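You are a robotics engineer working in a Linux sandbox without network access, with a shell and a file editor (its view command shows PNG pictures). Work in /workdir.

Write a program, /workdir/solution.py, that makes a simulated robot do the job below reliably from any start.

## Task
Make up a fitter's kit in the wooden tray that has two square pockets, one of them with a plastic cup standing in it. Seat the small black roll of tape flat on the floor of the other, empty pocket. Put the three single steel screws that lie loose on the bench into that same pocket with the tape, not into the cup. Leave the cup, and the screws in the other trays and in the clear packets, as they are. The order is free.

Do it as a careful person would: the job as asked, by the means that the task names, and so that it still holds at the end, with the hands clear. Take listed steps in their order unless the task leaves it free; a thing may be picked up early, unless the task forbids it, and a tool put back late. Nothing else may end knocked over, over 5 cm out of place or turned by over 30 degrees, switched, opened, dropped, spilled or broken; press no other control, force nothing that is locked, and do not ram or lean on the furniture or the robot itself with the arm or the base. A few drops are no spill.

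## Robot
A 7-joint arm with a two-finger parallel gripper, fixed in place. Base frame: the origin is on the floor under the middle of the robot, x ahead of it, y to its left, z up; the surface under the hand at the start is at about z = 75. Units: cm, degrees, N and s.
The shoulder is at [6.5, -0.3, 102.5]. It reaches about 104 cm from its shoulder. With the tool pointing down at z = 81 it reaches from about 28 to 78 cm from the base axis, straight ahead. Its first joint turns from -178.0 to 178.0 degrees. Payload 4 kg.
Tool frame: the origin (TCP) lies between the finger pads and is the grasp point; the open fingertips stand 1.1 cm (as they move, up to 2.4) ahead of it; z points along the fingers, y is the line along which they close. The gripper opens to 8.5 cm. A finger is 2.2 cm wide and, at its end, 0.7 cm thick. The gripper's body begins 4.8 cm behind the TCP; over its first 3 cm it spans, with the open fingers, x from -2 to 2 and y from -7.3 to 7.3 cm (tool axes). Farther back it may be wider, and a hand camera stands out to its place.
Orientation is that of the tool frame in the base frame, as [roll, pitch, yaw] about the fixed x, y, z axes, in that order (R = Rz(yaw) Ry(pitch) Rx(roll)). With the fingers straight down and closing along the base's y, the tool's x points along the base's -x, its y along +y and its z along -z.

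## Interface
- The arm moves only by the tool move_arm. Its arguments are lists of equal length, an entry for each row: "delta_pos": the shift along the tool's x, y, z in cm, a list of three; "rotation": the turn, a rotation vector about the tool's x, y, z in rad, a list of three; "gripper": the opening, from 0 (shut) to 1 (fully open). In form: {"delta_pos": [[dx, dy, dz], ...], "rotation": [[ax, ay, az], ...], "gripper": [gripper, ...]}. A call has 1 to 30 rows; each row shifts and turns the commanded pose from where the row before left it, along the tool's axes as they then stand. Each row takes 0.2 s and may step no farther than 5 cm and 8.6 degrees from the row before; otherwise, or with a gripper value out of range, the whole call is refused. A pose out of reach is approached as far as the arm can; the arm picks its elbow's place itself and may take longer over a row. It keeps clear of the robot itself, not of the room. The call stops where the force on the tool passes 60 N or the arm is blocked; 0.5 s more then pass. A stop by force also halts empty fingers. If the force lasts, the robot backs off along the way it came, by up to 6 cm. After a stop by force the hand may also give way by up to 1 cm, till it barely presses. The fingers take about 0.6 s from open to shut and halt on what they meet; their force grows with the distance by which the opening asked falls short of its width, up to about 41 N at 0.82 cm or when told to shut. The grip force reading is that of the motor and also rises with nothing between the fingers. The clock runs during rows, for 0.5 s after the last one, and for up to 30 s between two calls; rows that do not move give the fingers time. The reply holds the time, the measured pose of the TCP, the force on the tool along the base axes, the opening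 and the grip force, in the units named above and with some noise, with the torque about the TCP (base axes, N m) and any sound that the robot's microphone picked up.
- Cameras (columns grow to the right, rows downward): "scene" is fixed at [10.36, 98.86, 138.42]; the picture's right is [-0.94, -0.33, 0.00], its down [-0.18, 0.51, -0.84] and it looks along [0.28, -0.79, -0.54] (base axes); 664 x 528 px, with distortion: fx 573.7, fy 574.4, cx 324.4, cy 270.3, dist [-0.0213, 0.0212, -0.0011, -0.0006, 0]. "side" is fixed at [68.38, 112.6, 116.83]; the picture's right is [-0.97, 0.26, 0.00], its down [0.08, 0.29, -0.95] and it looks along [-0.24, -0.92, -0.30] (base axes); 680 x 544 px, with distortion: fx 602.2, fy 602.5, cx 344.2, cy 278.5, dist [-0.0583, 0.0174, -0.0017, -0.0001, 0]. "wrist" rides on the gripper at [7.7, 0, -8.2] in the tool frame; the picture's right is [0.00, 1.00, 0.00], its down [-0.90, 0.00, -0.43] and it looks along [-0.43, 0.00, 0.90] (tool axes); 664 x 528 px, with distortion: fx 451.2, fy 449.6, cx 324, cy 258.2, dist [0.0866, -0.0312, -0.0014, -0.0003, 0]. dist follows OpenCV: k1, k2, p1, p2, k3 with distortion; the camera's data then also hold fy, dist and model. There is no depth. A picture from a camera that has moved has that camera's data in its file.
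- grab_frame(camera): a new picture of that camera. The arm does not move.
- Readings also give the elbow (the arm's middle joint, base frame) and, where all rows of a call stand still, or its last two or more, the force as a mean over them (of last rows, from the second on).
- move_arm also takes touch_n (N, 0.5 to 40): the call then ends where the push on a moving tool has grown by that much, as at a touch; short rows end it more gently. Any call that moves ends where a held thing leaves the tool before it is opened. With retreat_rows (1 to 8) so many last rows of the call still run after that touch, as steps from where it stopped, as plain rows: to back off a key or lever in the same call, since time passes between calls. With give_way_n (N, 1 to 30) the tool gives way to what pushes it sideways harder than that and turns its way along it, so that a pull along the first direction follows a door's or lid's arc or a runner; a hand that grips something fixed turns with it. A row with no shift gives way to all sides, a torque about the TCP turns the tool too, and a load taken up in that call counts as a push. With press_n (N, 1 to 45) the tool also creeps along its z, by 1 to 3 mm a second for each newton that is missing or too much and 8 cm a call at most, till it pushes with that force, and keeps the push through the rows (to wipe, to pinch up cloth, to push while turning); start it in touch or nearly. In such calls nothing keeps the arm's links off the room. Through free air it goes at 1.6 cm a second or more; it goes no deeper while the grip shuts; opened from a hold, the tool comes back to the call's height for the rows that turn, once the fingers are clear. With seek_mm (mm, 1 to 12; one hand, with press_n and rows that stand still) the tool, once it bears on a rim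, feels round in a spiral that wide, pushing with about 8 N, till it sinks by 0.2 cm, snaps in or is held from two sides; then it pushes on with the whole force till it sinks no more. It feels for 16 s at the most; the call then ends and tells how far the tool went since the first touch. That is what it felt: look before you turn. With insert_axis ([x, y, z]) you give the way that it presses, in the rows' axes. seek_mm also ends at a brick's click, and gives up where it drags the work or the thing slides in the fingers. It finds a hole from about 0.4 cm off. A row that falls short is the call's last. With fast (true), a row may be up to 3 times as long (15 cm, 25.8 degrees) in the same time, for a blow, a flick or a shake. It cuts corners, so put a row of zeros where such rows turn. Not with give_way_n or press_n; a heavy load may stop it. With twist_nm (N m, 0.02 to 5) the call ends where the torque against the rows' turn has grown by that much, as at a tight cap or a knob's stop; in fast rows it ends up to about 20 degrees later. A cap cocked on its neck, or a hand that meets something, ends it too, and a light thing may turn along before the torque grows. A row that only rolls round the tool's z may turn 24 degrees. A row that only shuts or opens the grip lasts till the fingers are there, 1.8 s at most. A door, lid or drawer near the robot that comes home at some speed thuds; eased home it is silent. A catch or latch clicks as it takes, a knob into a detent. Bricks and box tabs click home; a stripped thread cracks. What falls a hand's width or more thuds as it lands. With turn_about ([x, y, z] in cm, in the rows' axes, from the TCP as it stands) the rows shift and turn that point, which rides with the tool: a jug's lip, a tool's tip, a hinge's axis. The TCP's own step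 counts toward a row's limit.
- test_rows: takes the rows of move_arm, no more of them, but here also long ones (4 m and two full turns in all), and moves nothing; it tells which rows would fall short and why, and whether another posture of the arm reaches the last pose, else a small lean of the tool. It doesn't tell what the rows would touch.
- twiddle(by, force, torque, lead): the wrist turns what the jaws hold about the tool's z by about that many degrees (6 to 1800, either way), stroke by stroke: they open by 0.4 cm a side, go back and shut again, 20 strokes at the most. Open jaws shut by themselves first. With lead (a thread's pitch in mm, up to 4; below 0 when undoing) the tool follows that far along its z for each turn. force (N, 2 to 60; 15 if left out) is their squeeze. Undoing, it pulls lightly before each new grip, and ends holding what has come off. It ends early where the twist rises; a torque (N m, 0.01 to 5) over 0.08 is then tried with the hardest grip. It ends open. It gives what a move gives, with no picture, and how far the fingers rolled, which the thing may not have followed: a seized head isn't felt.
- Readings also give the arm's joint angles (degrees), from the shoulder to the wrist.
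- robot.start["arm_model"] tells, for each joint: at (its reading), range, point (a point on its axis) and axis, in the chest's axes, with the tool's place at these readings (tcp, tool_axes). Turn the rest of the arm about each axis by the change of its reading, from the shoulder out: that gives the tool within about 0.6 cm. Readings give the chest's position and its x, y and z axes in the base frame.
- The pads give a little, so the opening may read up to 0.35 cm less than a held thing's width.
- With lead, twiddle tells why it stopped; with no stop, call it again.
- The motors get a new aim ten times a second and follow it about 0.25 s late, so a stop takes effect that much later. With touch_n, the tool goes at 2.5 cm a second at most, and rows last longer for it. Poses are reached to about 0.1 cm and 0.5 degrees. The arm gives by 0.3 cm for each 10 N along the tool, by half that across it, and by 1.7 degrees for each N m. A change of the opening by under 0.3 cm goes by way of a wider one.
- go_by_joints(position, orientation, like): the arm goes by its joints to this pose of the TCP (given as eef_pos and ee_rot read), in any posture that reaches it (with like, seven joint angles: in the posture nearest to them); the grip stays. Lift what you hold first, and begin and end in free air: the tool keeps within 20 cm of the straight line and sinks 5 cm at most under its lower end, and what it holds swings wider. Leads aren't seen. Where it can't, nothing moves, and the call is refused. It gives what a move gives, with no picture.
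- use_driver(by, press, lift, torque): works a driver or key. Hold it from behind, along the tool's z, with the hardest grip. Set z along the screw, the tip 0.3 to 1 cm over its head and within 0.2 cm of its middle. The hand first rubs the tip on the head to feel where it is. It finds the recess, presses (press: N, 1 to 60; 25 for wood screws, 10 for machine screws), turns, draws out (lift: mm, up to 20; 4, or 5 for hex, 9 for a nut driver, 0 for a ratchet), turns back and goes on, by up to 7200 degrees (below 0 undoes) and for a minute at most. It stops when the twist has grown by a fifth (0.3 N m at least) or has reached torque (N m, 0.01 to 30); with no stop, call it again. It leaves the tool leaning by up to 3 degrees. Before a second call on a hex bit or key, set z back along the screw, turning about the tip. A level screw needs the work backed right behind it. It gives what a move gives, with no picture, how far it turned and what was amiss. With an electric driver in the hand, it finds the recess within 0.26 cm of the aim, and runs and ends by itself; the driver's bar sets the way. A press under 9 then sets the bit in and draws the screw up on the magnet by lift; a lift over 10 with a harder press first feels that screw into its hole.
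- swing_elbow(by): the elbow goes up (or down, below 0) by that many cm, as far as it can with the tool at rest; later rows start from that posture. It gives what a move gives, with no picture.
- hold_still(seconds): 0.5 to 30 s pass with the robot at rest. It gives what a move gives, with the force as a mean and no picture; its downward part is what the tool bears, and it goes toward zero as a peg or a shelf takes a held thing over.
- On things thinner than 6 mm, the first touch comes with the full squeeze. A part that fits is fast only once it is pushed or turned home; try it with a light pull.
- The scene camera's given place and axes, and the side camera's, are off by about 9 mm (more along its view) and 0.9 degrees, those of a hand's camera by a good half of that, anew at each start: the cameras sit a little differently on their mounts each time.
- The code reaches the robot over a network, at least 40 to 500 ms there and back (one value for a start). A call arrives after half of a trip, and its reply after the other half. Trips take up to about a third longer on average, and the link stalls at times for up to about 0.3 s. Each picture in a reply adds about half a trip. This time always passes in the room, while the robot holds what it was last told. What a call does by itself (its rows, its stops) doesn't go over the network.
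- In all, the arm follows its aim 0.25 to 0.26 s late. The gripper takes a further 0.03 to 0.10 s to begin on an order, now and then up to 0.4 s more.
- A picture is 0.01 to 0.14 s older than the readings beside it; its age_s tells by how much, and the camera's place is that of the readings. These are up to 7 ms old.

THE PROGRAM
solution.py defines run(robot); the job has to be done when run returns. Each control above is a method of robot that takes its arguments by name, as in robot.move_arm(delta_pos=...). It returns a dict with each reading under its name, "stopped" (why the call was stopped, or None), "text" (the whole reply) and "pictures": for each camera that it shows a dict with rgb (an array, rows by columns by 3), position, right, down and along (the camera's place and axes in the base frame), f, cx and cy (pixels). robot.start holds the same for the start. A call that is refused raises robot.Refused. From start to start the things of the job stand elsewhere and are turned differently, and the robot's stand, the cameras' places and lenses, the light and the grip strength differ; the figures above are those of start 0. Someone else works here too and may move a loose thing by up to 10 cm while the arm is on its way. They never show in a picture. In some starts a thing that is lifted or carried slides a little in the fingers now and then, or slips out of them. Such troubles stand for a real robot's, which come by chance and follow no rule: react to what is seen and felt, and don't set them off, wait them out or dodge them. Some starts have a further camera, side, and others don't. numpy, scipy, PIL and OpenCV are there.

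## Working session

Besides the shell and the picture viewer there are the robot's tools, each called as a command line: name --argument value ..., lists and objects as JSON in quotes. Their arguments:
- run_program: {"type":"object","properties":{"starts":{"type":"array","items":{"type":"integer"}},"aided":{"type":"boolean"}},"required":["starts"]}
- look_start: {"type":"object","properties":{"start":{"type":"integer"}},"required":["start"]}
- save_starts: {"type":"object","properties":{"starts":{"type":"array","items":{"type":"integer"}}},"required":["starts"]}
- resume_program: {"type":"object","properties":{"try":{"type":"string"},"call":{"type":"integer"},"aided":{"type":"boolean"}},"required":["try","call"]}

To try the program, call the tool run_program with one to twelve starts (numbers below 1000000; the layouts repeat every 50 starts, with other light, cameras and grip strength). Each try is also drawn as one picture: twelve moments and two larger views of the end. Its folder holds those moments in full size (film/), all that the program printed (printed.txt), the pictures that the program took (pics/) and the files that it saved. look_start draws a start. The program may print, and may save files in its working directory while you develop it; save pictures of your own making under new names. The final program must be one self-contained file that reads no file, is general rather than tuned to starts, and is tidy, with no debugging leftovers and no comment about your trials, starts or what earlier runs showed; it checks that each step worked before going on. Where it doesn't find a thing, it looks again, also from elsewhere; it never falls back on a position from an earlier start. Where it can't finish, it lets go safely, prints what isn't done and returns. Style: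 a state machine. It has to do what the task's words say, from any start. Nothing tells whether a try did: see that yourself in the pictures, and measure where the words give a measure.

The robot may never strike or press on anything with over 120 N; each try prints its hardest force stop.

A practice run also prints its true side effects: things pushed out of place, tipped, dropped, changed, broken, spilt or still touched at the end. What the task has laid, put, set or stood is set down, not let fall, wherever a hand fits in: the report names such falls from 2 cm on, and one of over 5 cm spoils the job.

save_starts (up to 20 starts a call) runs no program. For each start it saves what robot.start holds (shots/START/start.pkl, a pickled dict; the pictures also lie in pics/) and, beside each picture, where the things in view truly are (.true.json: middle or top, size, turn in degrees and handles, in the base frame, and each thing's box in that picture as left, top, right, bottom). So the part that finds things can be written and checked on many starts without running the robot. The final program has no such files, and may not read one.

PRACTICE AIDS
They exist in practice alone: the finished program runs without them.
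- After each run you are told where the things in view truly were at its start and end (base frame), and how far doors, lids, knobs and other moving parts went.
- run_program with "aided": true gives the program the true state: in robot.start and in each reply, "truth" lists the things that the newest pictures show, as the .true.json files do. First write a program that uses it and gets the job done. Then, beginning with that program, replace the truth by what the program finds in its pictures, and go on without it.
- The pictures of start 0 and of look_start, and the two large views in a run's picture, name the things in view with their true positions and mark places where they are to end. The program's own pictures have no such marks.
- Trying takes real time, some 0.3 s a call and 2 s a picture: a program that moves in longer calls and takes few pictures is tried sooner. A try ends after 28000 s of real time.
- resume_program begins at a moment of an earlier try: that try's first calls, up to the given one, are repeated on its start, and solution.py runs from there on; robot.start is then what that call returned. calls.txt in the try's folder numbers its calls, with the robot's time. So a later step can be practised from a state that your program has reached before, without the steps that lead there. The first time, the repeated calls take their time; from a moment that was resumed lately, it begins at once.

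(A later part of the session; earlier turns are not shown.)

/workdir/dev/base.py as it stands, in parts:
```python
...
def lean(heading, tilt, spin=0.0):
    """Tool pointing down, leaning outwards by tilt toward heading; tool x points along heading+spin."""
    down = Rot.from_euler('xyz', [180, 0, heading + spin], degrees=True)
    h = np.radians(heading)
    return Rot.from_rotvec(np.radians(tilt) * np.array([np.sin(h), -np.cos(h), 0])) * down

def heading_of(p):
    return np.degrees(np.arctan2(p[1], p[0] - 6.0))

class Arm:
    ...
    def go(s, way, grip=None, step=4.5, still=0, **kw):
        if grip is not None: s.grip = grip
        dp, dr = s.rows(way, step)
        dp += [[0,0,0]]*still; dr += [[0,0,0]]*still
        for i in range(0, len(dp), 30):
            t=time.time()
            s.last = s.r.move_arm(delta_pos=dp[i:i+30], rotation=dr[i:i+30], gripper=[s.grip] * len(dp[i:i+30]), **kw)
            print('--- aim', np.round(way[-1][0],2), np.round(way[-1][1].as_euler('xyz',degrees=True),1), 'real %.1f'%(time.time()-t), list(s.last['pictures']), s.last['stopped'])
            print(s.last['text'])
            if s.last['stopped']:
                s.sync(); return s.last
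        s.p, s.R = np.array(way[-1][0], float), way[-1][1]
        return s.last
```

View /workdir/runs/003_start0/film.png

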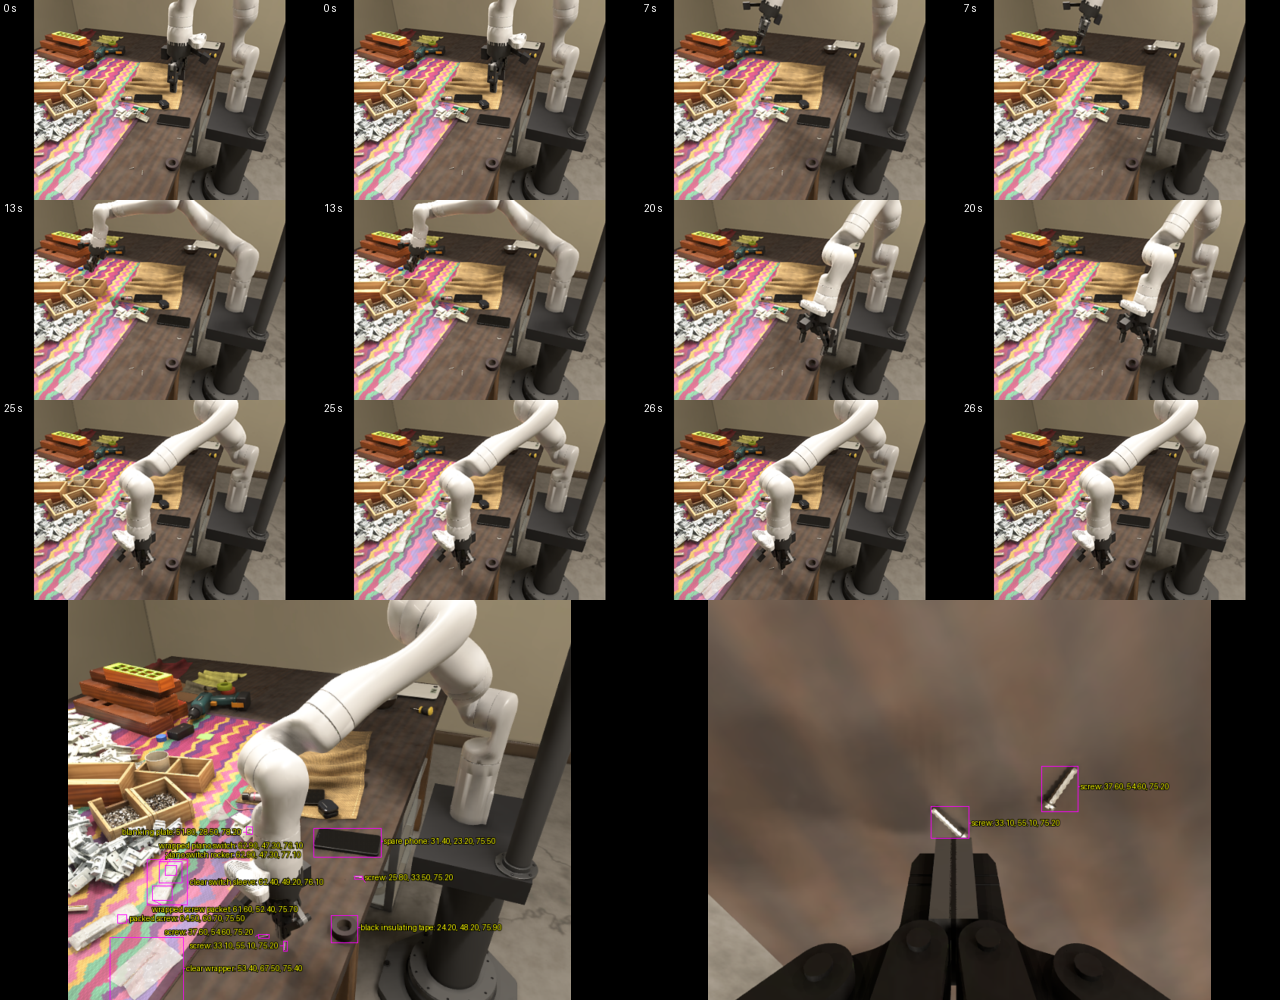

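```bash
cd /workdir; sed -i "s/print(s.last\['text'\])/print({k:s.last[k] for k in ('t','eef_pos','ee_rot','contact_force','opening','finger_force','joint angles')}, s.last['text'].split(chr(10))[0])/" dev/base.py; cat dev/base.py > solution.py; cat >> solution.py <<'EOF'

def run(robot):
    a = Arm(robot)
    def shot(c='wrist'):
        r=robot.grab_frame(camera=c); print('shot',[ (t['name'],t.get('top',t.get('centre')),t.get('size'),t.get('yaw'),t.get('foot_top_z')) for t in r['truth'] if 'tray' in t['name'] or 'cup' in t['name'] or 'tape' in t['name']])
    p=np.array([35,40,112.])
    a.go([(p, lean(heading_of(p),10,70)),(p, lean(heading_of(p),25))]); shot()
    p=np.array([55,25,112.]); a.go([(p, lean(heading_of(p),25))]); shot()
    p=np.array([70,10,112.]); a.go([(p, lean(heading_of(p),40))]); shot()
    p=np.array([80,12,100.]); a.go([(p, lean(heading_of(p),30))]); shot()
    p=np.array([81,12.7,88.]); a.go([(p, lean(heading_of(p),22))], grip=0.56); shot(); shot('side')
    p=np.array([76,12.7,90.]); a.go([(p, lean(heading_of(p),40))], grip=1); shot()
    p=np.array([24.2,48.2,85.]); a.go([((50,30,100),lean(30,20)),(p, lean(heading_of(p),20))], grip=1); shot()
    for i in range(4):
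        a.go([(p, lean(heading_of(p),20))], still=1)
    p=np.array([33.1,55.1,80.]); a.go([(p, lean(heading_of(p),0))], grip=0.2); shot()
    # finger profile seen from the side camera
    p=np.array([58,75,100.]); a.go([((45,65,100),lean(60,10)),(p, lean(75,30))], grip=0.56); shot('side')
    a.go([(p, lean(75,30))], grip=0.1,still=3); shot('side')
EOF
```

```text
(no output)
```

run_program --starts '[0]' --aided true

```text
start 0: the program ran to its end; ended at 38 s after 25 calls; force stops 0; side effects: none; picture: runs/004_start0/film.png
truly, at the start (base frame, cm): black insulating tape middle [24.2, 48.2, 75.9], turned 8.0 degrees; screw middle [37.6, 54.6, 75.2], turned -146.0 degrees; screw middle [33.1, 55.1, 75.2], turned -72.0 degrees; screw middle [25.8, 33.5, 75.2], turned -175.0 degrees; spare phone middle [31.4, 23.2, 75.5], turned -82.0 degrees; blanking plate middle [45.4, 27.4, 76.8], turned 180.0 degrees; blanking plate middle [51.8, 28.5, 78.2], turned -97.0 degrees; blanking plate middle [50.3, 27.7, 76.6], turned 37.0 degrees; earbud case lid middle [39.9, 13.2, 77.4], turned to -0.0 degrees (shut 0.0, open 100.0); blanking plate middle [50.6, 25.0, 76.5], turned -180.0 degrees; green bottle cap middle [49.1, 21.2, 76.2], turned -90.0 degrees; earbud case middle [39.9, 13.3, 76.0], turned -42.0 degrees; blanking plate middle [54.2, 28.9, 76.4], turned -97.0 degrees; fennel sachet middle [50.5, 21.1, 75.4], its own corners [[46.4, 24.6, 75.4], [46.4, 17.6, 75.4], [54.5, 17.6, 75.4], [54.5, 24.6, 75.4]], 100% lying open; blanking plate middle [57.6, 26.1, 77.4], turned 152.0 degrees; socket insert middle [57.1, 27.2, 76.0], turned 7.0 degrees
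truly, at the end (base frame, cm): black insulating tape middle [24.2, 48.2, 75.9], turned 8.0 degrees; screw middle [37.6, 54.6, 75.2], turned -146.0 degrees; screw middle [33.1, 55.1, 75.2], turned -72.0 degrees; screw middle [25.8, 33.5, 75.2], turned -175.0 degrees; clear wrapper middle [53.4, 67.5, 75.4], its own corners [[56.3, 61.8, 75.2], [58.0, 71.7, 75.2], [51.0, 73.3, 75.5], [48.5, 63.6, 75.2]], 98% lying open; packed screw middle [61.2, 52.4, 75.5], turned -76.0 degrees; wrapped screw packet middle [61.6, 52.4, 75.7], its own corners [[63.4, 50.8, 75.7], [62.5, 54.6, 75.6], [59.7, 53.9, 75.7], [60.7, 50.2, 75.7]], 100% lying open; packed screw middle [64.5, 60.7, 75.5], turned -105.0 degrees; wrapped screw packet middle [64.9, 60.4, 75.7], its own corners [[64.3, 62.7, 75.6], [62.8, 59.2, 75.6], [65.5, 58.1, 75.7], [66.8, 61.7, 75.7]], 100% lying open; packed screw middle [62.0, 52.3, 75.5], turned 112.0 degrees; piano switch rocker middle [66.7, 65.4, 77.1], turned to 0.0 degrees (shut 0.0, open 10.0); clear switch sleeve middle [66.0, 63.5, 76.1], its own corners [[66.0, 69.8, 76.2], [62.0, 58.5, 75.9], [65.9, 57.1, 75.9], [70.0, 68.4, 76.2]], 84% lying open; packed screw middle [65.3, 60.5, 75.5], turned 61.0 degrees; wrapped piano switch middle [66.7, 65.4, 76.1], turned -110.0 degrees; clear switch sleeve middle [62.4, 49.2, 76.1], its own corners [[66.0, 44.1, 76.2], [62.8, 55.6, 75.9], [58.9, 54.6, 75.9], [61.9, 42.9, 76.2]], 83% lying open; piano switch rocker middle [62.9, 47.3, 77.1], turned to 0.0 degrees (shut 0.0, open 10.0)
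truly, parts that move: earbud case lid turns from 0 (shut) to 100 (open) degrees: -0 at the start, -0 to -0 on the way, -0 at the end; piano switch rocker turns from 0 (shut) to 10 (open) degrees: 0 at the start, 0 to 0 on the way, 0 at the end; piano switch rocker turns from 0 (shut) to 10 (open) degrees: 0 at the start, 0 to 0 on the way, 0 at the end; piano switch rocker turns from 0 (shut) to 10 (open) degrees: 0 at the start, 0 to 0 on the way, 0 at the end
, 'ee_rot': [179.9, -19.8, 69.3], 'contact_force': [0.2, 0.3, -0.7], 'opening': 8.52, 'finger_force': 0.0, 'joint angles': [83.0, 31.1, 19.9, 111.6, -30.2, 21.4, 28.3]} t: 23.2
shot [('black insulating tape', [24.2, 48.2, 75.9], [4.9, 4.7, 1.8], 8.0, [75.0, 76.8])]
--- aim [24.2 48.2 85. ] [180.  -20.   69.3] real 1.7 [] None
{'t': 25.7, 'eef_pos': [24.39, 47.99, 85.07], 'ee_rot': [179.9, -19.8, 69.3], 'contact_force': [-0.8, -0.6, -0.2], 'opening': 8.52, 'finger_force': 0.1, 'joint angles': [83.0, 31.1, 19.9, 111.6, -30.1, 21.4, 28.2]} t: 25.7
--- aim [24.2 48.2 85. ] [180.  -20.   69.3] real 1.1 [] None
{'t': 26.9, 'eef_pos': [24.4, 47.99, 85.08], 'ee_rot': [179.9, -19.8, 69.3], 'contact_force': [-0.1, 0.0, 0.5], 'opening': 8.52, 'finger_force': 0.0, 'joint angles': [83.0, 31.1, 19.9, 111.6, -30.1, 21.4, 28.2]} t: 26.9
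--- aim [24.2 48.2 85. ] [180.  -20.   69.3] real 1.3 [] None
{'t': 28.2, 'eef_pos': [24.4, 47.99, 85.08], 'ee_rot': [179.9, -19.8, 69.3], 'contact_force': [0.1, -0.2, -0.2], 'opening': 8.52, 'finger_force': 0.0, 'joint angles': [83.0, 31.1, 19.9, 111.6, -30.1, 21.4, 28.2]} t: 28.2
--- aim [24.2 48.2 85. ] [180.  -20.   69.3] real 2.0 [] None
{'t': 29.5, 'eef_pos': [24.4, 47.99, 85.08], 'ee_rot': [179.9, -19.8, 69.3], 'contact_force': [-1.2, -0.2, 0.1], 'opening': 8.52, 'finger_force': 0.2, 'joint angles': [83.0, 31.1, 19.9, 111.6, -30.1, 21.4, 28.2]} t: 29.5
--- aim [33.1 55.1 80. ] [180.    0.   63.8] real 1.9 [] None
{'t': 31.1, 'eef_pos': [33.2, 55.13, 79.92], 'ee_rot': [179.8, 0.2, 63.9], 'contact_force': [1.2, 0.4, -1.0], 'opening': 1.72, 'finger_force': 0.1, 'joint angles': [71.9, 55.4, 17.7, 65.8, -16.3, 61.3, 10.4]} t: 31.1
shot [('black insulating tape', [24.2, 48.2, 75.9], [4.9, 4.7, 1.8], 8.0, [75.0, 76.8])]
--- aim [ 58.  75. 100.] [180. -30.  75.] real 2.8 [] None
{'t': 34.8, 'eef_pos': [43.42, 63.67, 97.27], 'ee_rot': [-180.0, -9.0, 60.4], 'contact_force': [-0.5, -0.4, 1.1], 'opening': 4.8, 'finger_force': 0.1, 'joint angles': [59.9, 68.3, 21.0, 2.9, -20.8, 99.9, 1.5]} t: 34.8
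shot [('black insulating tape', [24.2, 48.2, 75.9], [4.9, 4.7, 1.8], 8.0, [75.0, 76.8])]
--- aim [ 58.  75. 100.] [180. -30.  75.] real 1.6 [] None
{'t': 37.3, 'eef_pos': [43.43, 63.67, 97.26], 'ee_rot': [-180.0, -9.1, 60.4], 'contact_force': [-0.5, 0.2, -0.3], 'opening': 0.84, 'finger_force': 0.0, 'joint angles': [59.9, 68.3, 21.0, 2.9, -20.8, 99.9, 1.5]} t: 37.3
shot [('black insulating tape', [24.2, 48.2, 75.9], [4.9, 4.7, 1.8], 8.0, [75.0, 76.8])]
```

```bash
cd /workdir; cut -c1-300 runs/004_start0/printed.txt | head -24; ls runs/004_start0/pics; cat > dev/mont.py <<'EOF'
import sys, cv2, numpy as np
def mont(files, out, cols=3, scale=1.0):
    ims=[]
    for f in files:
        a=cv2.imread(f) if isinstance(f,str) else f
        a=cv2.resize(a,(int(664*scale),int(528*scale)),interpolation=cv2.INTER_AREA)
        if isinstance(f,str): cv2.putText(a,'/'.join(f.split('/')[-3::2]),(3,14),0,0.45,(0,255,255),1)
        ims.append(a)
    while len(ims)%cols: ims.append(ims[0]*0)
    cv2.imwrite(out,np.vstack([np.hstack(ims[i:i+cols]) for i in range(0,len(ims),cols)]))
if __name__=='__main__':
    mont(sys.argv[4:],sys.argv[1],int(sys.argv[2]),float(sys.argv[3]))
EOF
python3 dev/mont.py /tmp/a.png 3 1 $(ls runs/004_start0/pics/*_wrist.png | tail -n +2)
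```

```text
--- aim [ 35.  40. 112.] [180.  -25.   54.1] real 3.2 [] None
{'t': 4.2, 'eef_pos': [34.99, 40.04, 112.02], 'ee_rot': [179.9, -25.1, 54.2], 'contact_force': [0.5, -0.7, -0.6], 'opening': 8.48, 'finger_force': 0.0, 'joint angles': [66.6, 6.8, 14.6, 91.0, -2.8, 57.3, 2.7]} t: 4.2
shot [('black insulating tape', [24.2, 48.2, 75.9], [4.9, 4.7, 1.8], 8.0, [75.0, 76.8])]
--- aim [ 55.  25. 112.] [180. -25.  27.] real 1.9 [] None
{'t': 7.5, 'eef_pos': [55.08, 25.1, 111.98], 'ee_rot': [-179.9, -25.2, 27.1], 'contact_force': [-0.3, 0.6, 0.1], 'opening': 8.48, 'finger_force': 0.0, 'joint angles': [48.6, 15.3, 29.6, 81.9, -11.6, 59.8, 9.2]} t: 7.5
shot [('black insulating tape', [24.2, 48.2, 75.9], [4.9, 4.7, 1.8], 8.0, [75.0, 76.8]), ('divided wooden tray near part', [81.5, 12.7, 75.7], [8.3, 8.3], 11.0, None)]
--- aim [ 70.  10. 112.] [180.  -40.    8.9] real 1.5 [] None
{'t': 9.8, 'eef_pos': [70.09, 10.03, 112.32], 'ee_rot': [-179.8, -40.0, 8.7], 'contact_force': [0.5, -0.4, -0.2], 'opening': 8.48, 'finger_force': 0.0, 'joint angles': [31.8, 21.1, 34.1, 82.4, -23.1, 41.2, 17.2]} t: 9.8
shot [('black insulating tape', [24.2, 48.2, 75.9], [4.9, 4.7, 1.8], 8.0, [75.0, 76.8]), ('divided wooden tray near part', [81.5, 12.7, 75.7], [8.3, 8.3], 11.0, None), ('divided wooden tray', [85.8, 13.6, 77.9], [19.0, 10.3, 5.5], 11.0, [75.2, 80.7]), ('plastic cup', [90.5, 14.5, 79.5], [6.4, 6.2, 7
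--- aim [ 80.  12. 100.] [180.  -30.    9.2] real 1.2 [] None
{'t': 11.9, 'eef_pos': [80.2, 12.05, 100.03], 'ee_rot': [180.0, -30.1, 9.1], 'contact_force': [-0.5, 0.2, 1.1], 'opening': 8.48, 'finger_force': 0.0, 'joint angles': [22.8, 45.0, 31.0, 59.1, -29.8, 51.7, 16.3]} t: 11.9
shot [('black insulating tape', [24.2, 48.2, 75.9], [4.9, 4.7, 1.8], 8.0, [75.0, 76.8]), ('divided wooden tray near part', [81.5, 12.7, 75.7], [8.3, 8.3], 11.0, None), ('divided wooden tray', [85.8, 13.6, 77.9], [19.0, 10.3, 5.5], 11.0, [75.2, 80.7]), ('plastic cup', [90.5, 14.5, 79.5], [6.4, 6.2, 7
--- aim [81.  12.7 88. ] [180.  -22.    9.6] real 1.7 [] None
{'t': 14.6, 'eef_pos': [81.06, 12.64, 87.98], 'ee_rot': [-179.9, -22.2, 9.5], 'contact_force': [1.1, 0.3, -0.5], 'opening': 4.85, 'finger_force': 0.0, 'joint angles': [20.2, 56.6, 28.0, 53.8, -29.9, 52.8, 15.1]} t: 14.6
shot [('black insulating tape', [24.2, 48.2, 75.9], [4.9, 4.7, 1.8], 8.0, [75.0, 76.8]), ('divided wooden tray near part', [81.5, 12.7, 75.7], [8.3, 8.3], 11.0, None), ('divided wooden tray', [85.8, 13.6, 77.9], [19.0, 10.3, 5.5], 11.0, [75.2, 80.7]), ('plastic cup', [90.5, 14.5, 79.5], [6.4, 6.2, 7
shot [('black insulating tape', [24.2, 48.2, 75.9], [4.9, 4.7, 1.8], 8.0, [75.0, 76.8]), ('divided wooden tray near part', [81.5, 12.7, 75.7], [8.3, 8.3], 11.0, None), ('divided wooden tray', [85.8, 13.6, 77.9], [19.0, 10.3, 5.5], 11.0, [75.2, 80.7]), ('plastic cup', [90.5, 14.5, 79.5], [6.4, 6.2, 7
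--- aim [76.  12.7 90. ] [180.  -40.   10.3] real 2.5 [] None
{'t': 17.9, 'eef_pos': [76.16, 12.64, 89.99], 'ee_rot': [-179.9, -39.9, 10.4], 'contact_force': [0.4, 0.3, 0.0], 'opening': 8.52, 'finger_force': 0.0, 'joint angles': [21.3, 41.7, 18.5, 90.3, -53.2, 14.4, 46.8]} t: 17.9
shot [('black insulating tape', [24.2, 48.2, 75.9], [4.9, 4.7, 1.8], 8.0, [75.0, 76.8]), ('divided wooden tray near part', [81.5, 12.7, 75.7], [8.3, 8.3], 11.0, None), ('divided wooden tray', [85.8, 13.6, 77.9], [19.0, 10.3, 5.5], 11.0, [75.2, 80.7]), ('plastic cup', [90.5, 14.5, 79.5], [6.4, 6.2, 7
--- aim [24.2 48.2 85. ] [180.  -20.   69.3] real 4.5 [] None
{'t': 23.2, 'eef_pos': [24.4, 47.98, 85.08], 'ee_rot': [179.9, -19.8, 69.3], 'contact_force': [0.2, 0.3, -0.7], 'opening': 8.52, 'finger_force': 0.0, 'joint angles': [83.0, 31.1, 19.9, 111.6, -30.2, 21.4, 28.3]} t: 23.2
shot [('black insulating tape', [24.2, 48.2, 75.9], [4.9, 4.7, 1.8], 8.0, [75.0, 76.8])]
--- aim [24.2 48.2 85. ] [180.  -20.   69.3] real 1.7 [] None
{'t': 25.7, 'eef_pos': [24.39, 47.99, 85.07], 'ee_rot': [179.9, -19.8, 69.3], 'contact_force': [-0.8, -0.6, -0.2], 'opening': 8.52, 'finger_force': 0.1, 'joint angles': [83.0, 31.1, 19.9, 111.6, -30.1, 21.4, 28.2]} t: 25.7
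000_scene.json
000_scene.png
000_side.json
000_side.png
000_wrist.json
000_wrist.png
002_wrist.json
002_wrist.png
005_wrist.json
005_wrist.png
007_wrist.json
007_wrist.png
009_wrist.json
009_wrist.png
012_wrist.json
012_wrist.png
013_side.json
013_side.png
015_wrist.json
015_wrist.png
018_wrist.json
018_wrist.png
025_wrist.json
025_wrist.png
028_side.json
028_side.png
030_side.json
030_side.png
```

View /tmp/a.png

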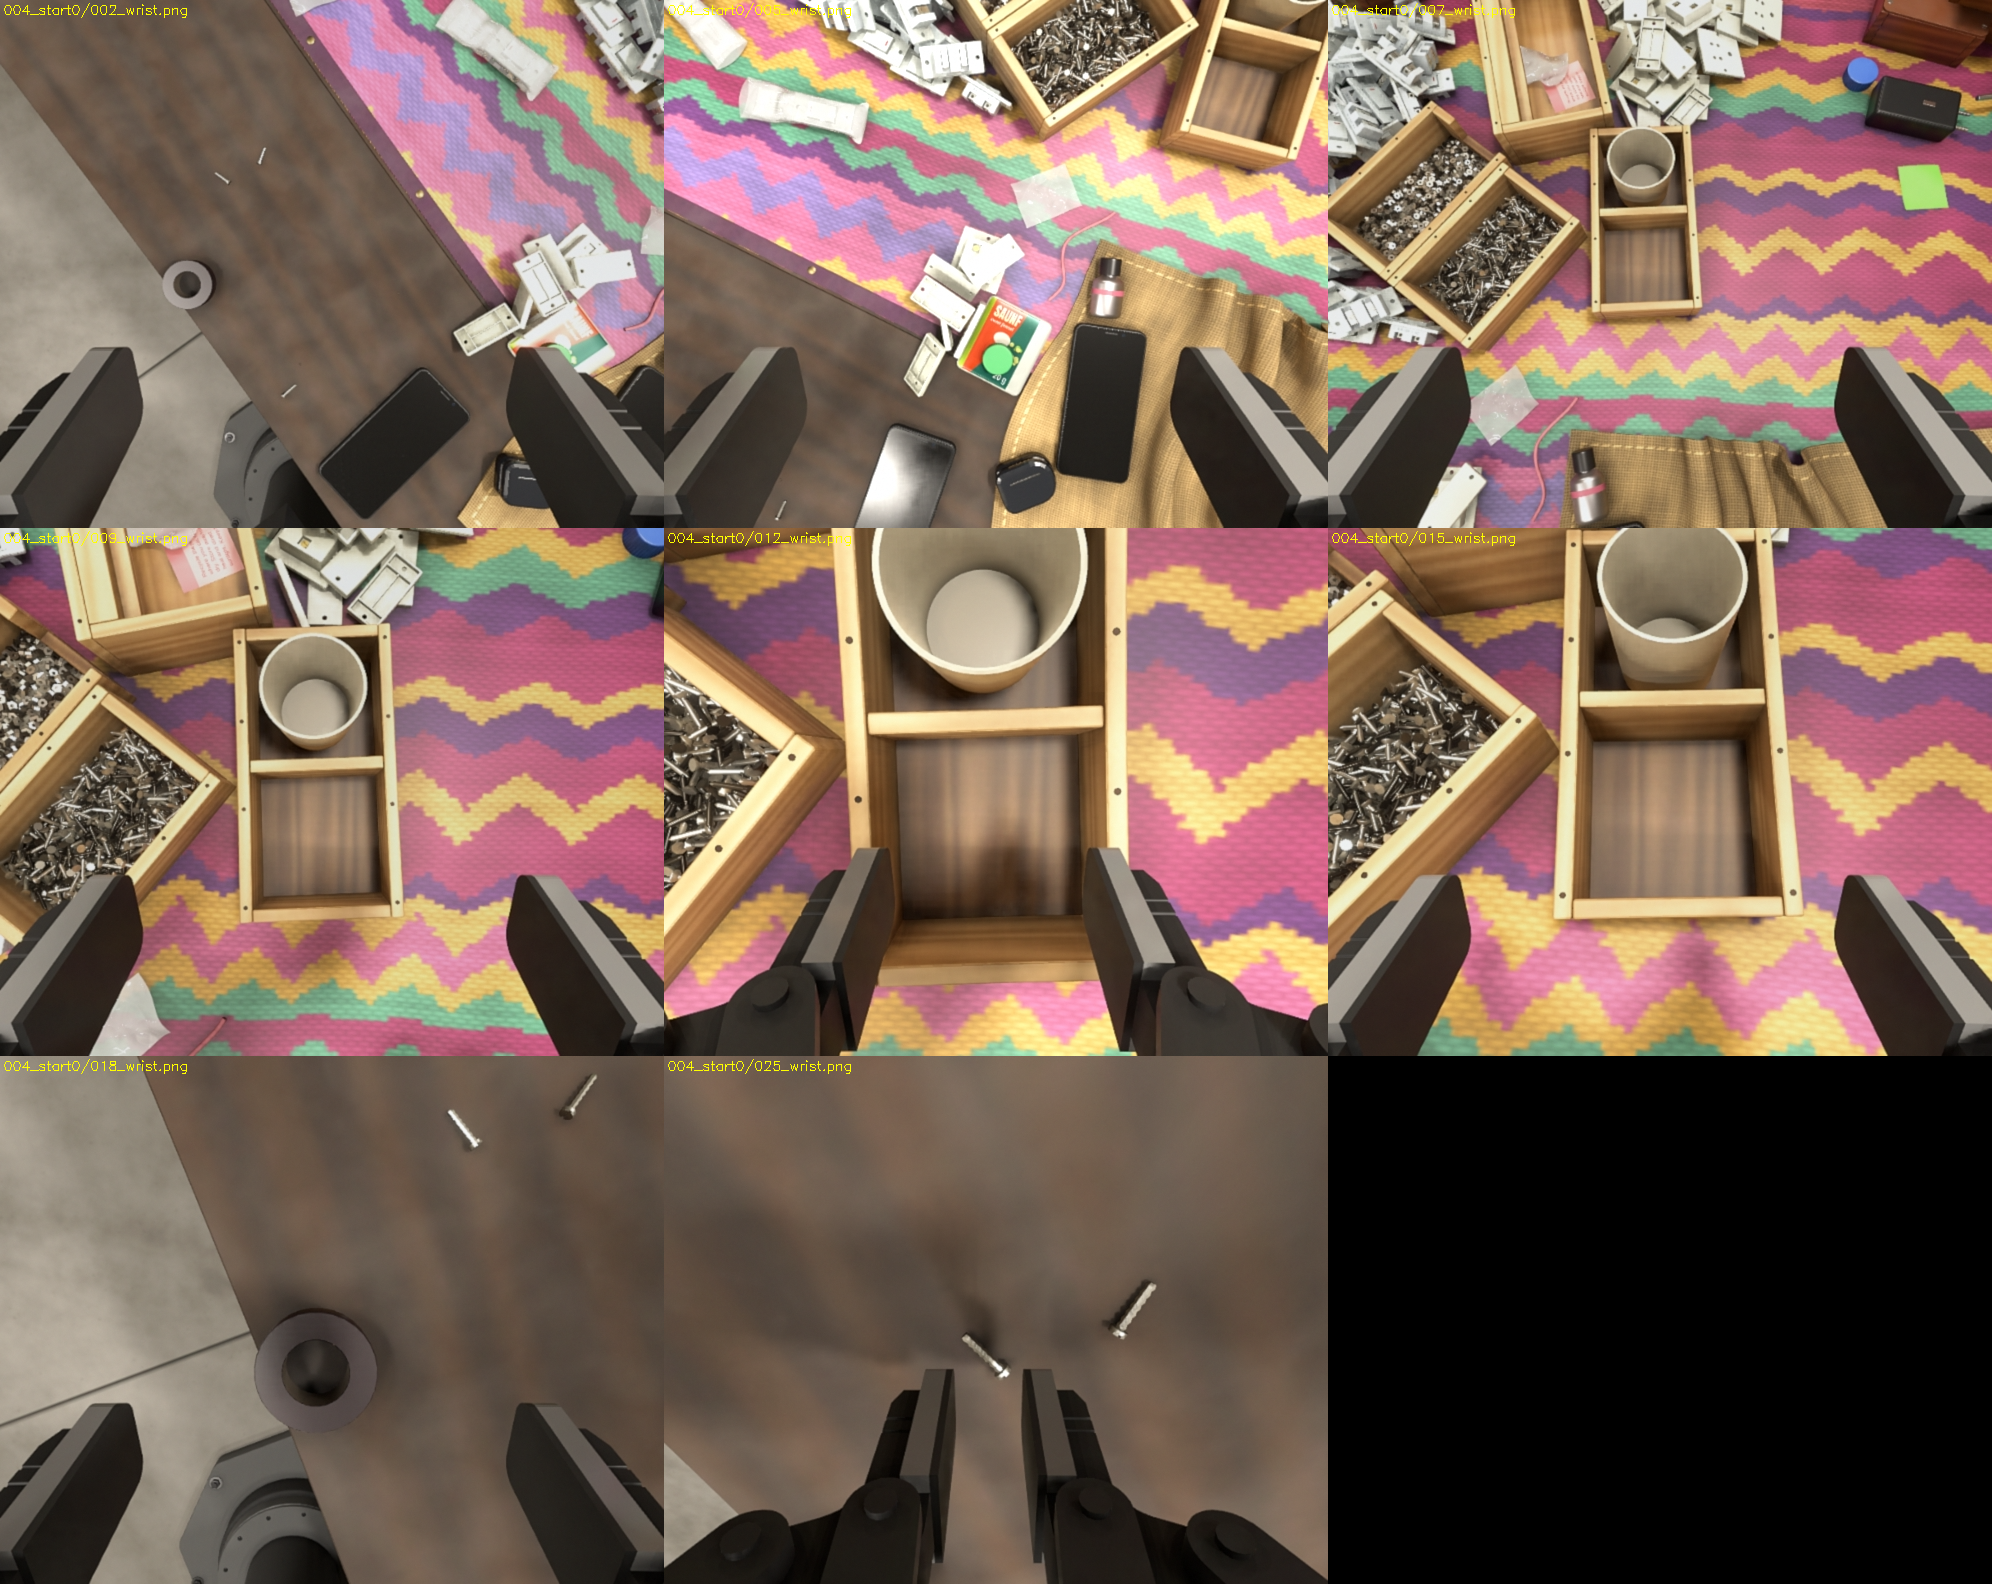

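```bash
cd /workdir; grep -o "('divided wooden tray',[^)]*), ('plastic cup[^)]*)" runs/004_start0/printed.txt | head -1; cat dev/base.py > solution.py; cat >> solution.py <<'EOF'

def tip(w): return 1.1 + np.sqrt(5.75**2-(3.7-(8.5-w)/2)**2) - 4.4
def run(robot):
    a = Arm(robot)
    out=[]
    p=np.array([35,40,105.])
    a.go([(p, lean(heading_of(p),0,70)),(p, lean(heading_of(p),0))])
    for w,t in ((1.5,0),(4.8,0),(1.5,20)):
        R=lean(50,t); z=R.apply([0,0,1])
        q=np.array([38,42,76.3])-z*tip(w)
        a.go([(q+[0,0,3],R),(q,R)],grip=w/8.5,still=2)
        r=a.go([(q-[0,0,2],R)],touch_n=2.5,step=0.2)
        print(r['text'])
        T=a.p+a.R.apply([0,0,tip(r['opening'])])
        r2=robot.hold_still(seconds=0.5)
        out.append(('table',w,t,T.round(2),r['contact_force'],r2['eef_pos'],r2['contact_force']))
        a.go([(q+[0,0,3],R)])
    c=np.array([81.5,12.7,75.7])
    a.go([((50,30,95),lean(30,10)),((78,12,88),lean(11,15))])
    for w,t,spin,hd in ((5.0,10,0,11),(5.4,10,0,11),(4.4,10,0,11),(5.0,20,0,11),(5.0,10,45,11),(5.4,10,45,11),(5.4,20,45,11),(5.4,20,0,56),(1.0,20,0,11),(1.0,20,90,11)):
        R=lean(hd,t,spin); z=R.apply([0,0,1])
        u=np.array([np.cos(np.radians(hd)),np.sin(np.radians(hd)),0])
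        end=c+u*np.tan(np.radians(t))*4.5
        at=lambda h: end-z/(-z[2])*h-z*tip(w)
        a.go([(at(6.5),R)],grip=w/8.5,still=2)
        a.go([(at(3.2),R)])
        r=a.go([(at(0.0),R)],touch_n=2.0,step=0.2)
        T=a.p+a.R.apply([0,0,tip(r['opening'])])
        out.append(('pocket',w,t,spin,hd,(T-c).round(2),r['contact_force'],r['moment'],r['stopped']))
        robot.grab_frame(camera='wrist')
        a.go([(at(6.5),R)])
    for o in out: print('OUT',o)
EOF
```

```text
('divided wooden tray', [85.8, 13.6, 77.9], [19.0, 10.3, 5.5], 11.0, [75.2, 80.7]), ('plastic cup', [90.5, 14.5, 79.5], [6.4, 6.2, 7.5], -90.0, [75.7, 83.2])
```

run_program --starts '[0]' --aided true

```text
start 0: the program ran to its end; ended at 115 s after 64 calls; force stops 0; side effects: none; picture: runs/005_start0/film.png
truly, at the start (base frame, cm): black insulating tape middle [24.2, 48.2, 75.9], turned 8.0 degrees; screw middle [37.6, 54.6, 75.2], turned -146.0 degrees; screw middle [33.1, 55.1, 75.2], turned -72.0 degrees; screw middle [25.8, 33.5, 75.2], turned -175.0 degrees; spare phone middle [31.4, 23.2, 75.5], turned -82.0 degrees; blanking plate middle [45.4, 27.4, 76.8], turned 180.0 degrees; blanking plate middle [51.8, 28.5, 78.2], turned -97.0 degrees; blanking plate middle [50.3, 27.7, 76.6], turned 37.0 degrees; earbud case lid middle [39.9, 13.2, 77.4], turned to -0.0 degrees (shut 0.0, open 100.0); blanking plate middle [50.6, 25.0, 76.5], turned -180.0 degrees; green bottle cap middle [49.1, 21.2, 76.2], turned -90.0 degrees; earbud case middle [39.9, 13.3, 76.0], turned -42.0 degrees; blanking plate middle [54.2, 28.9, 76.4], turned -97.0 degrees; fennel sachet middle [50.5, 21.1, 75.4], its own corners [[46.4, 24.6, 75.4], [46.4, 17.6, 75.4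], [54.5, 17.6, 75.4], [54.5, 24.6, 75.4]], 100% lying open; blanking plate middle [57.6, 26.1, 77.4], turned 152.0 degrees; socket insert middle [57.1, 27.2, 76.0], turned 7.0 degrees
truly, at the end (base frame, cm): black insulating tape middle [24.2, 48.2, 75.9], turned 8.0 degrees; divided wooden tray near part top [81.5, 12.7, 75.7], turned 11.0 degrees; screw middle [37.6, 54.6, 75.2], turned -146.0 degrees; screw middle [33.1, 55.1, 75.2], turned -72.0 degrees; screw middle [25.8, 33.5, 75.2], turned -175.0 degrees; divided wooden tray middle [85.8, 13.5, 77.9], turned 11.0 degrees; plastic cup middle [90.4, 14.5, 79.5], turned -90.0 degrees; screw tray middle [79.8, 27.7, 77.9], turned -29.0 degrees; oil bottle cap middle [62.4, 15.5, 76.6], turned 111.0 degrees; clear wrapper middle [66.0, 24.4, 75.6], its own corners [[62.2, 24.5, 75.6], [66.6, 20.7, 76.4], [69.8, 24.1, 75.3], [65.3, 28.0, 76.2]], 100% lying open; pink string middle [62.2, 19.1, 75.4]; small oil bottle middle [60.3, 14.6, 76.5], turned 111.0 degrees; blanking plate middle [100.5, 10.8, 76.1], turned 149.0 degrees; piano switch middle [71.5, 34.3, 76.4], turned -94.0 degrees; nut tray middle [85.1, 36.4, 77.9], turned -29.0 degrees; blanking plate middle [105.4, 13.7, 78.9], turned -131.0 degrees
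truly, parts that move: earbud case lid turns from 0 (shut) to 100 (open) degrees: -0 at the start, -0 to -0 on the way, -0 at the end; piano switch rocker turns from 0 (shut) to 10 (open) degrees: 0 at the start, 0 to 0 on the way, 0 at the end
)
OUT ('pocket', 5.0, 10, 0, 11, array([0.48, 0.1 , 1.15]), [-0.2, 0.1, 0.3], [-0.03, 0.02, -0.03], "stopped in row 13: the force on the tool changed by as much as was asked; the commanded pose now lies on the row's line, as far along as the tool got")
OUT ('pocket', 5.4, 10, 0, 11, array([0.58, 0.09, 1.26]), [-0.5, -0.5, 0.2], [-0.04, -0.03, -0.01], "stopped in row 13: the force on the tool changed by as much as was asked; the commanded pose now lies on the row's line, as far along as the tool got")
OUT ('pocket', 4.4, 10, 0, 11, array([0.68, 0.11, 0.99]), [-0.2, 0.9, 0.1], [-0.05, 0.0, -0.01], "stopped in row 15: the force on the tool changed by as much as was asked; the commanded pose now lies on the row's line, as far along as the tool got")
OUT ('pocket', 5.0, 20, 0, 11, array([1.17, 0.23, 1.44]), [0.5, 0.8, 0.8], [0.05, -0.01, -0.02], "stopped in row 13: the force on the tool changed by as much as was asked; the commanded pose now lies on the row's line, as far along as the tool got")
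OUT ('pocket', 5.0, 10, 45, 11, array([0.44, 0.1 , 1.32]), [0.4, -0.8, 0.3], [0.0, 0.03, 0.0], "stopped in row 11: the force on the tool changed by as much as was asked; the commanded pose now lies on the row's line, as far along as the tool got")
OUT ('pocket', 5.4, 10, 45, 11, array([0.51, 0.06, 1.3 ]), [0.6, 1.2, 1.0], [-0.01, 0.01, -0.01], "stopped in row 12: the force on the tool changed by as much as was asked; the commanded pose now lies on the row's line, as far along as the tool got")
OUT ('pocket', 5.4, 20, 45, 11, array([0.9 , 0.22, 2.27]), [0.3, 0.4, 0.4], [0.02, 0.04, 0.01], "stopped in row 8: the force on the tool changed by as much as was asked; the commanded pose now lies on the row's line, as far along as the tool got")
OUT ('pocket', 5.4, 20, 0, 56, array([0.63, 0.96, 1.15]), [0.1, -0.4, 0.1], [0.02, 0.0, 0.02], "stopped in row 13: the force on the tool changed by as much as was asked; the commanded pose now lies on the row's line, as far along as the tool got")
OUT ('pocket', 1.0, 20, 0, 11, array([1.45, 0.27, 0.36]), [0.2, 0.9, 0.9], [0.0, -0.02, 0.01], "stopped in row 18: the force on the tool changed by as much as was asked; the commanded pose now lies on the row's line, as far along as the tool got")
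OUT ('pocket', 1.0, 20, 90, 11, array([1.27, 0.32, 1.23]), [0.1, -0.1, 0.1], [-0.01, 0.05, 0.01], "stopped in row 13: the force on the tool changed by as much as was asked; the commanded pose now lies on the row's line, as far along as the tool got")
```

```bash
cd /workdir; grep "OUT ('table" runs/005_start0/printed.txt; sed -n 1,30p runs/005_start0/printed.txt | cut -c1-250; python3 dev/mont.py /tmp/a.png 3 0.8 $(ls runs/005_start0/pics/*_wrist.png | tail -n +2 | head -9)
```

```text
OUT ('table', 1.5, 0, array([38.05, 41.94, 74.99]), [0.0, 0.4, 0.0], [38.07, 41.95, 77.44], [0.5, 0.0, -0.1])
OUT ('table', 4.8, 0, array([38.04, 41.95, 74.99]), [0.5, 0.3, 0.3], [37.96, 42.04, 77.11], [-0.4, 0.2, -0.3])
OUT ('table', 1.5, 20, array([37.96, 42.05, 75.34]), [0.5, -0.1, -0.2], [37.43, 41.42, 77.64], [0.2, 0.1, -0.2])
--- aim [ 35.  40. 105.] [180.    0.   54.1] real 2.8 [] None
{'t': 3.9, 'eef_pos': [35.0, 40.06, 104.97], 'ee_rot': [-179.8, 0.1, 53.9], 'contact_force': [0.4, -0.8, -0.6], 'opening': 8.48, 'finger_force': 0.0, 'joint angles': [69.8, 26.8, 26.7, 72.9, -11.9, 83.1, 9.8]} t: 3.9
--- aim [38.   42.   78.75] [180.   0.  50.] real 1.7 [] None
{'t': 6.5, 'eef_pos': [38.13, 41.95, 78.71], 'ee_rot': [-179.9, 0.2, 50.0], 'contact_force': [0.6, -0.1, 0.0], 'opening': 1.51, 'finger_force': 0.0, 'joint angles': [64.6, 47.3, 20.8, 88.5, -20.7, 48.2, 14.0]} t: 6.5
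--- aim [38.   42.   76.75] [180.   0.  50.] real 2.5 [] stopped in row 9: the force on the tool changed by as much as was asked; the commanded pose now lies on the row's line, as far along as the tool got
{'t': 9.1, 'eef_pos': [38.06, 41.94, 77.44], 'ee_rot': [-179.9, 0.2, 50.0], 'contact_force': [0.0, 0.4, 0.0], 'opening': 1.51, 'finger_force': 0.0, 'joint angles': [64.4, 48.4, 20.2, 89.0, -21.0, 46.5, 14.3]} t: 9.1
t: 9.1
eef_pos: [38.06, 41.94, 77.44]
ee_rot: [-179.9, 0.2, 50.0]
contact_force: [0.0, 0.4, 0.0]
moment: [-0.05, -0.03, -0.04]
opening: 1.51
finger_force: 0.0
joint angles: [64.4, 48.4, 20.2, 89.0, -21.0, 46.5, 14.3]
elbow: [20.13, 28.4, 130.27]
joints allow a turn about the tool's z of: [220.0, -220.0]
chest position: [0.01, 0.0, 102.48]
chest axes: [[1.0, 0.0, 0.0], [0.0, 1.0, 0.0], [0.0, 0.0, 1.0]]
stopped in row 9: the force on the tool changed by as much as was asked; the commanded pose now lies on the row's line, as far along as the tool got
--- aim [38.   42.   81.75] [180.   0.  50.] real 0.8 [] None
{'t': 11.5, 'eef_pos': [37.9, 41.86, 81.76], 'ee_rot': [179.8, -0.3, 50.1], 'contact_force': [-0.1, 0.7, 0.3], 'opening': 1.51, 'finger_force': 0.0, 'joint angles': [65.4, 44.0, 21.5, 88.4, -18.9, 50.9, 12.6]} t: 11.5
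--- aim [38.   42.   78.44] [180.   0.  50.] real 1.1 [] None
{'t': 13.2, 'eef_pos': [37.96, 41.93, 78.32], 'ee_rot': [179.8, -0.2, 50.0], 'contact_force': [0.9, -0.1, -0.5], 'opening': 4.86, 'finger_force': 0.1, 'joint angles': [64.5, 47.3, 20.0, 89.3, -19.9, 46.8, 13.3]} t: 13.2
--- aim [38.   42.   76.44] [180.   0.  50.] real 2.3 [] stopped in row 8: the force on the tool changed by as much as was asked; the commanded pose now lies on the row's line, as far along as the tool got
{'t': 15.6, 'eef_pos': [38.03, 41.95, 77.12], 'ee_rot': [179.9, -0.1, 50.0], 'contact_force': [0.5, 0.3, 0.3], 'opening': 4.86, 'finger_force': 0.3, 'joint angles': [64.1, 48.4, 19.4, 89.5, -20.3, 45.4, 13.6]} t: 15.6
t: 15.6
eef_pos: [38.03, 41.95, 77.12]
ee_rot: [179.9, -0.1, 50.0]
contact_force: [0.5, 0.3, 0.3]
moment: [0.0, 0.0, -0.01]
```

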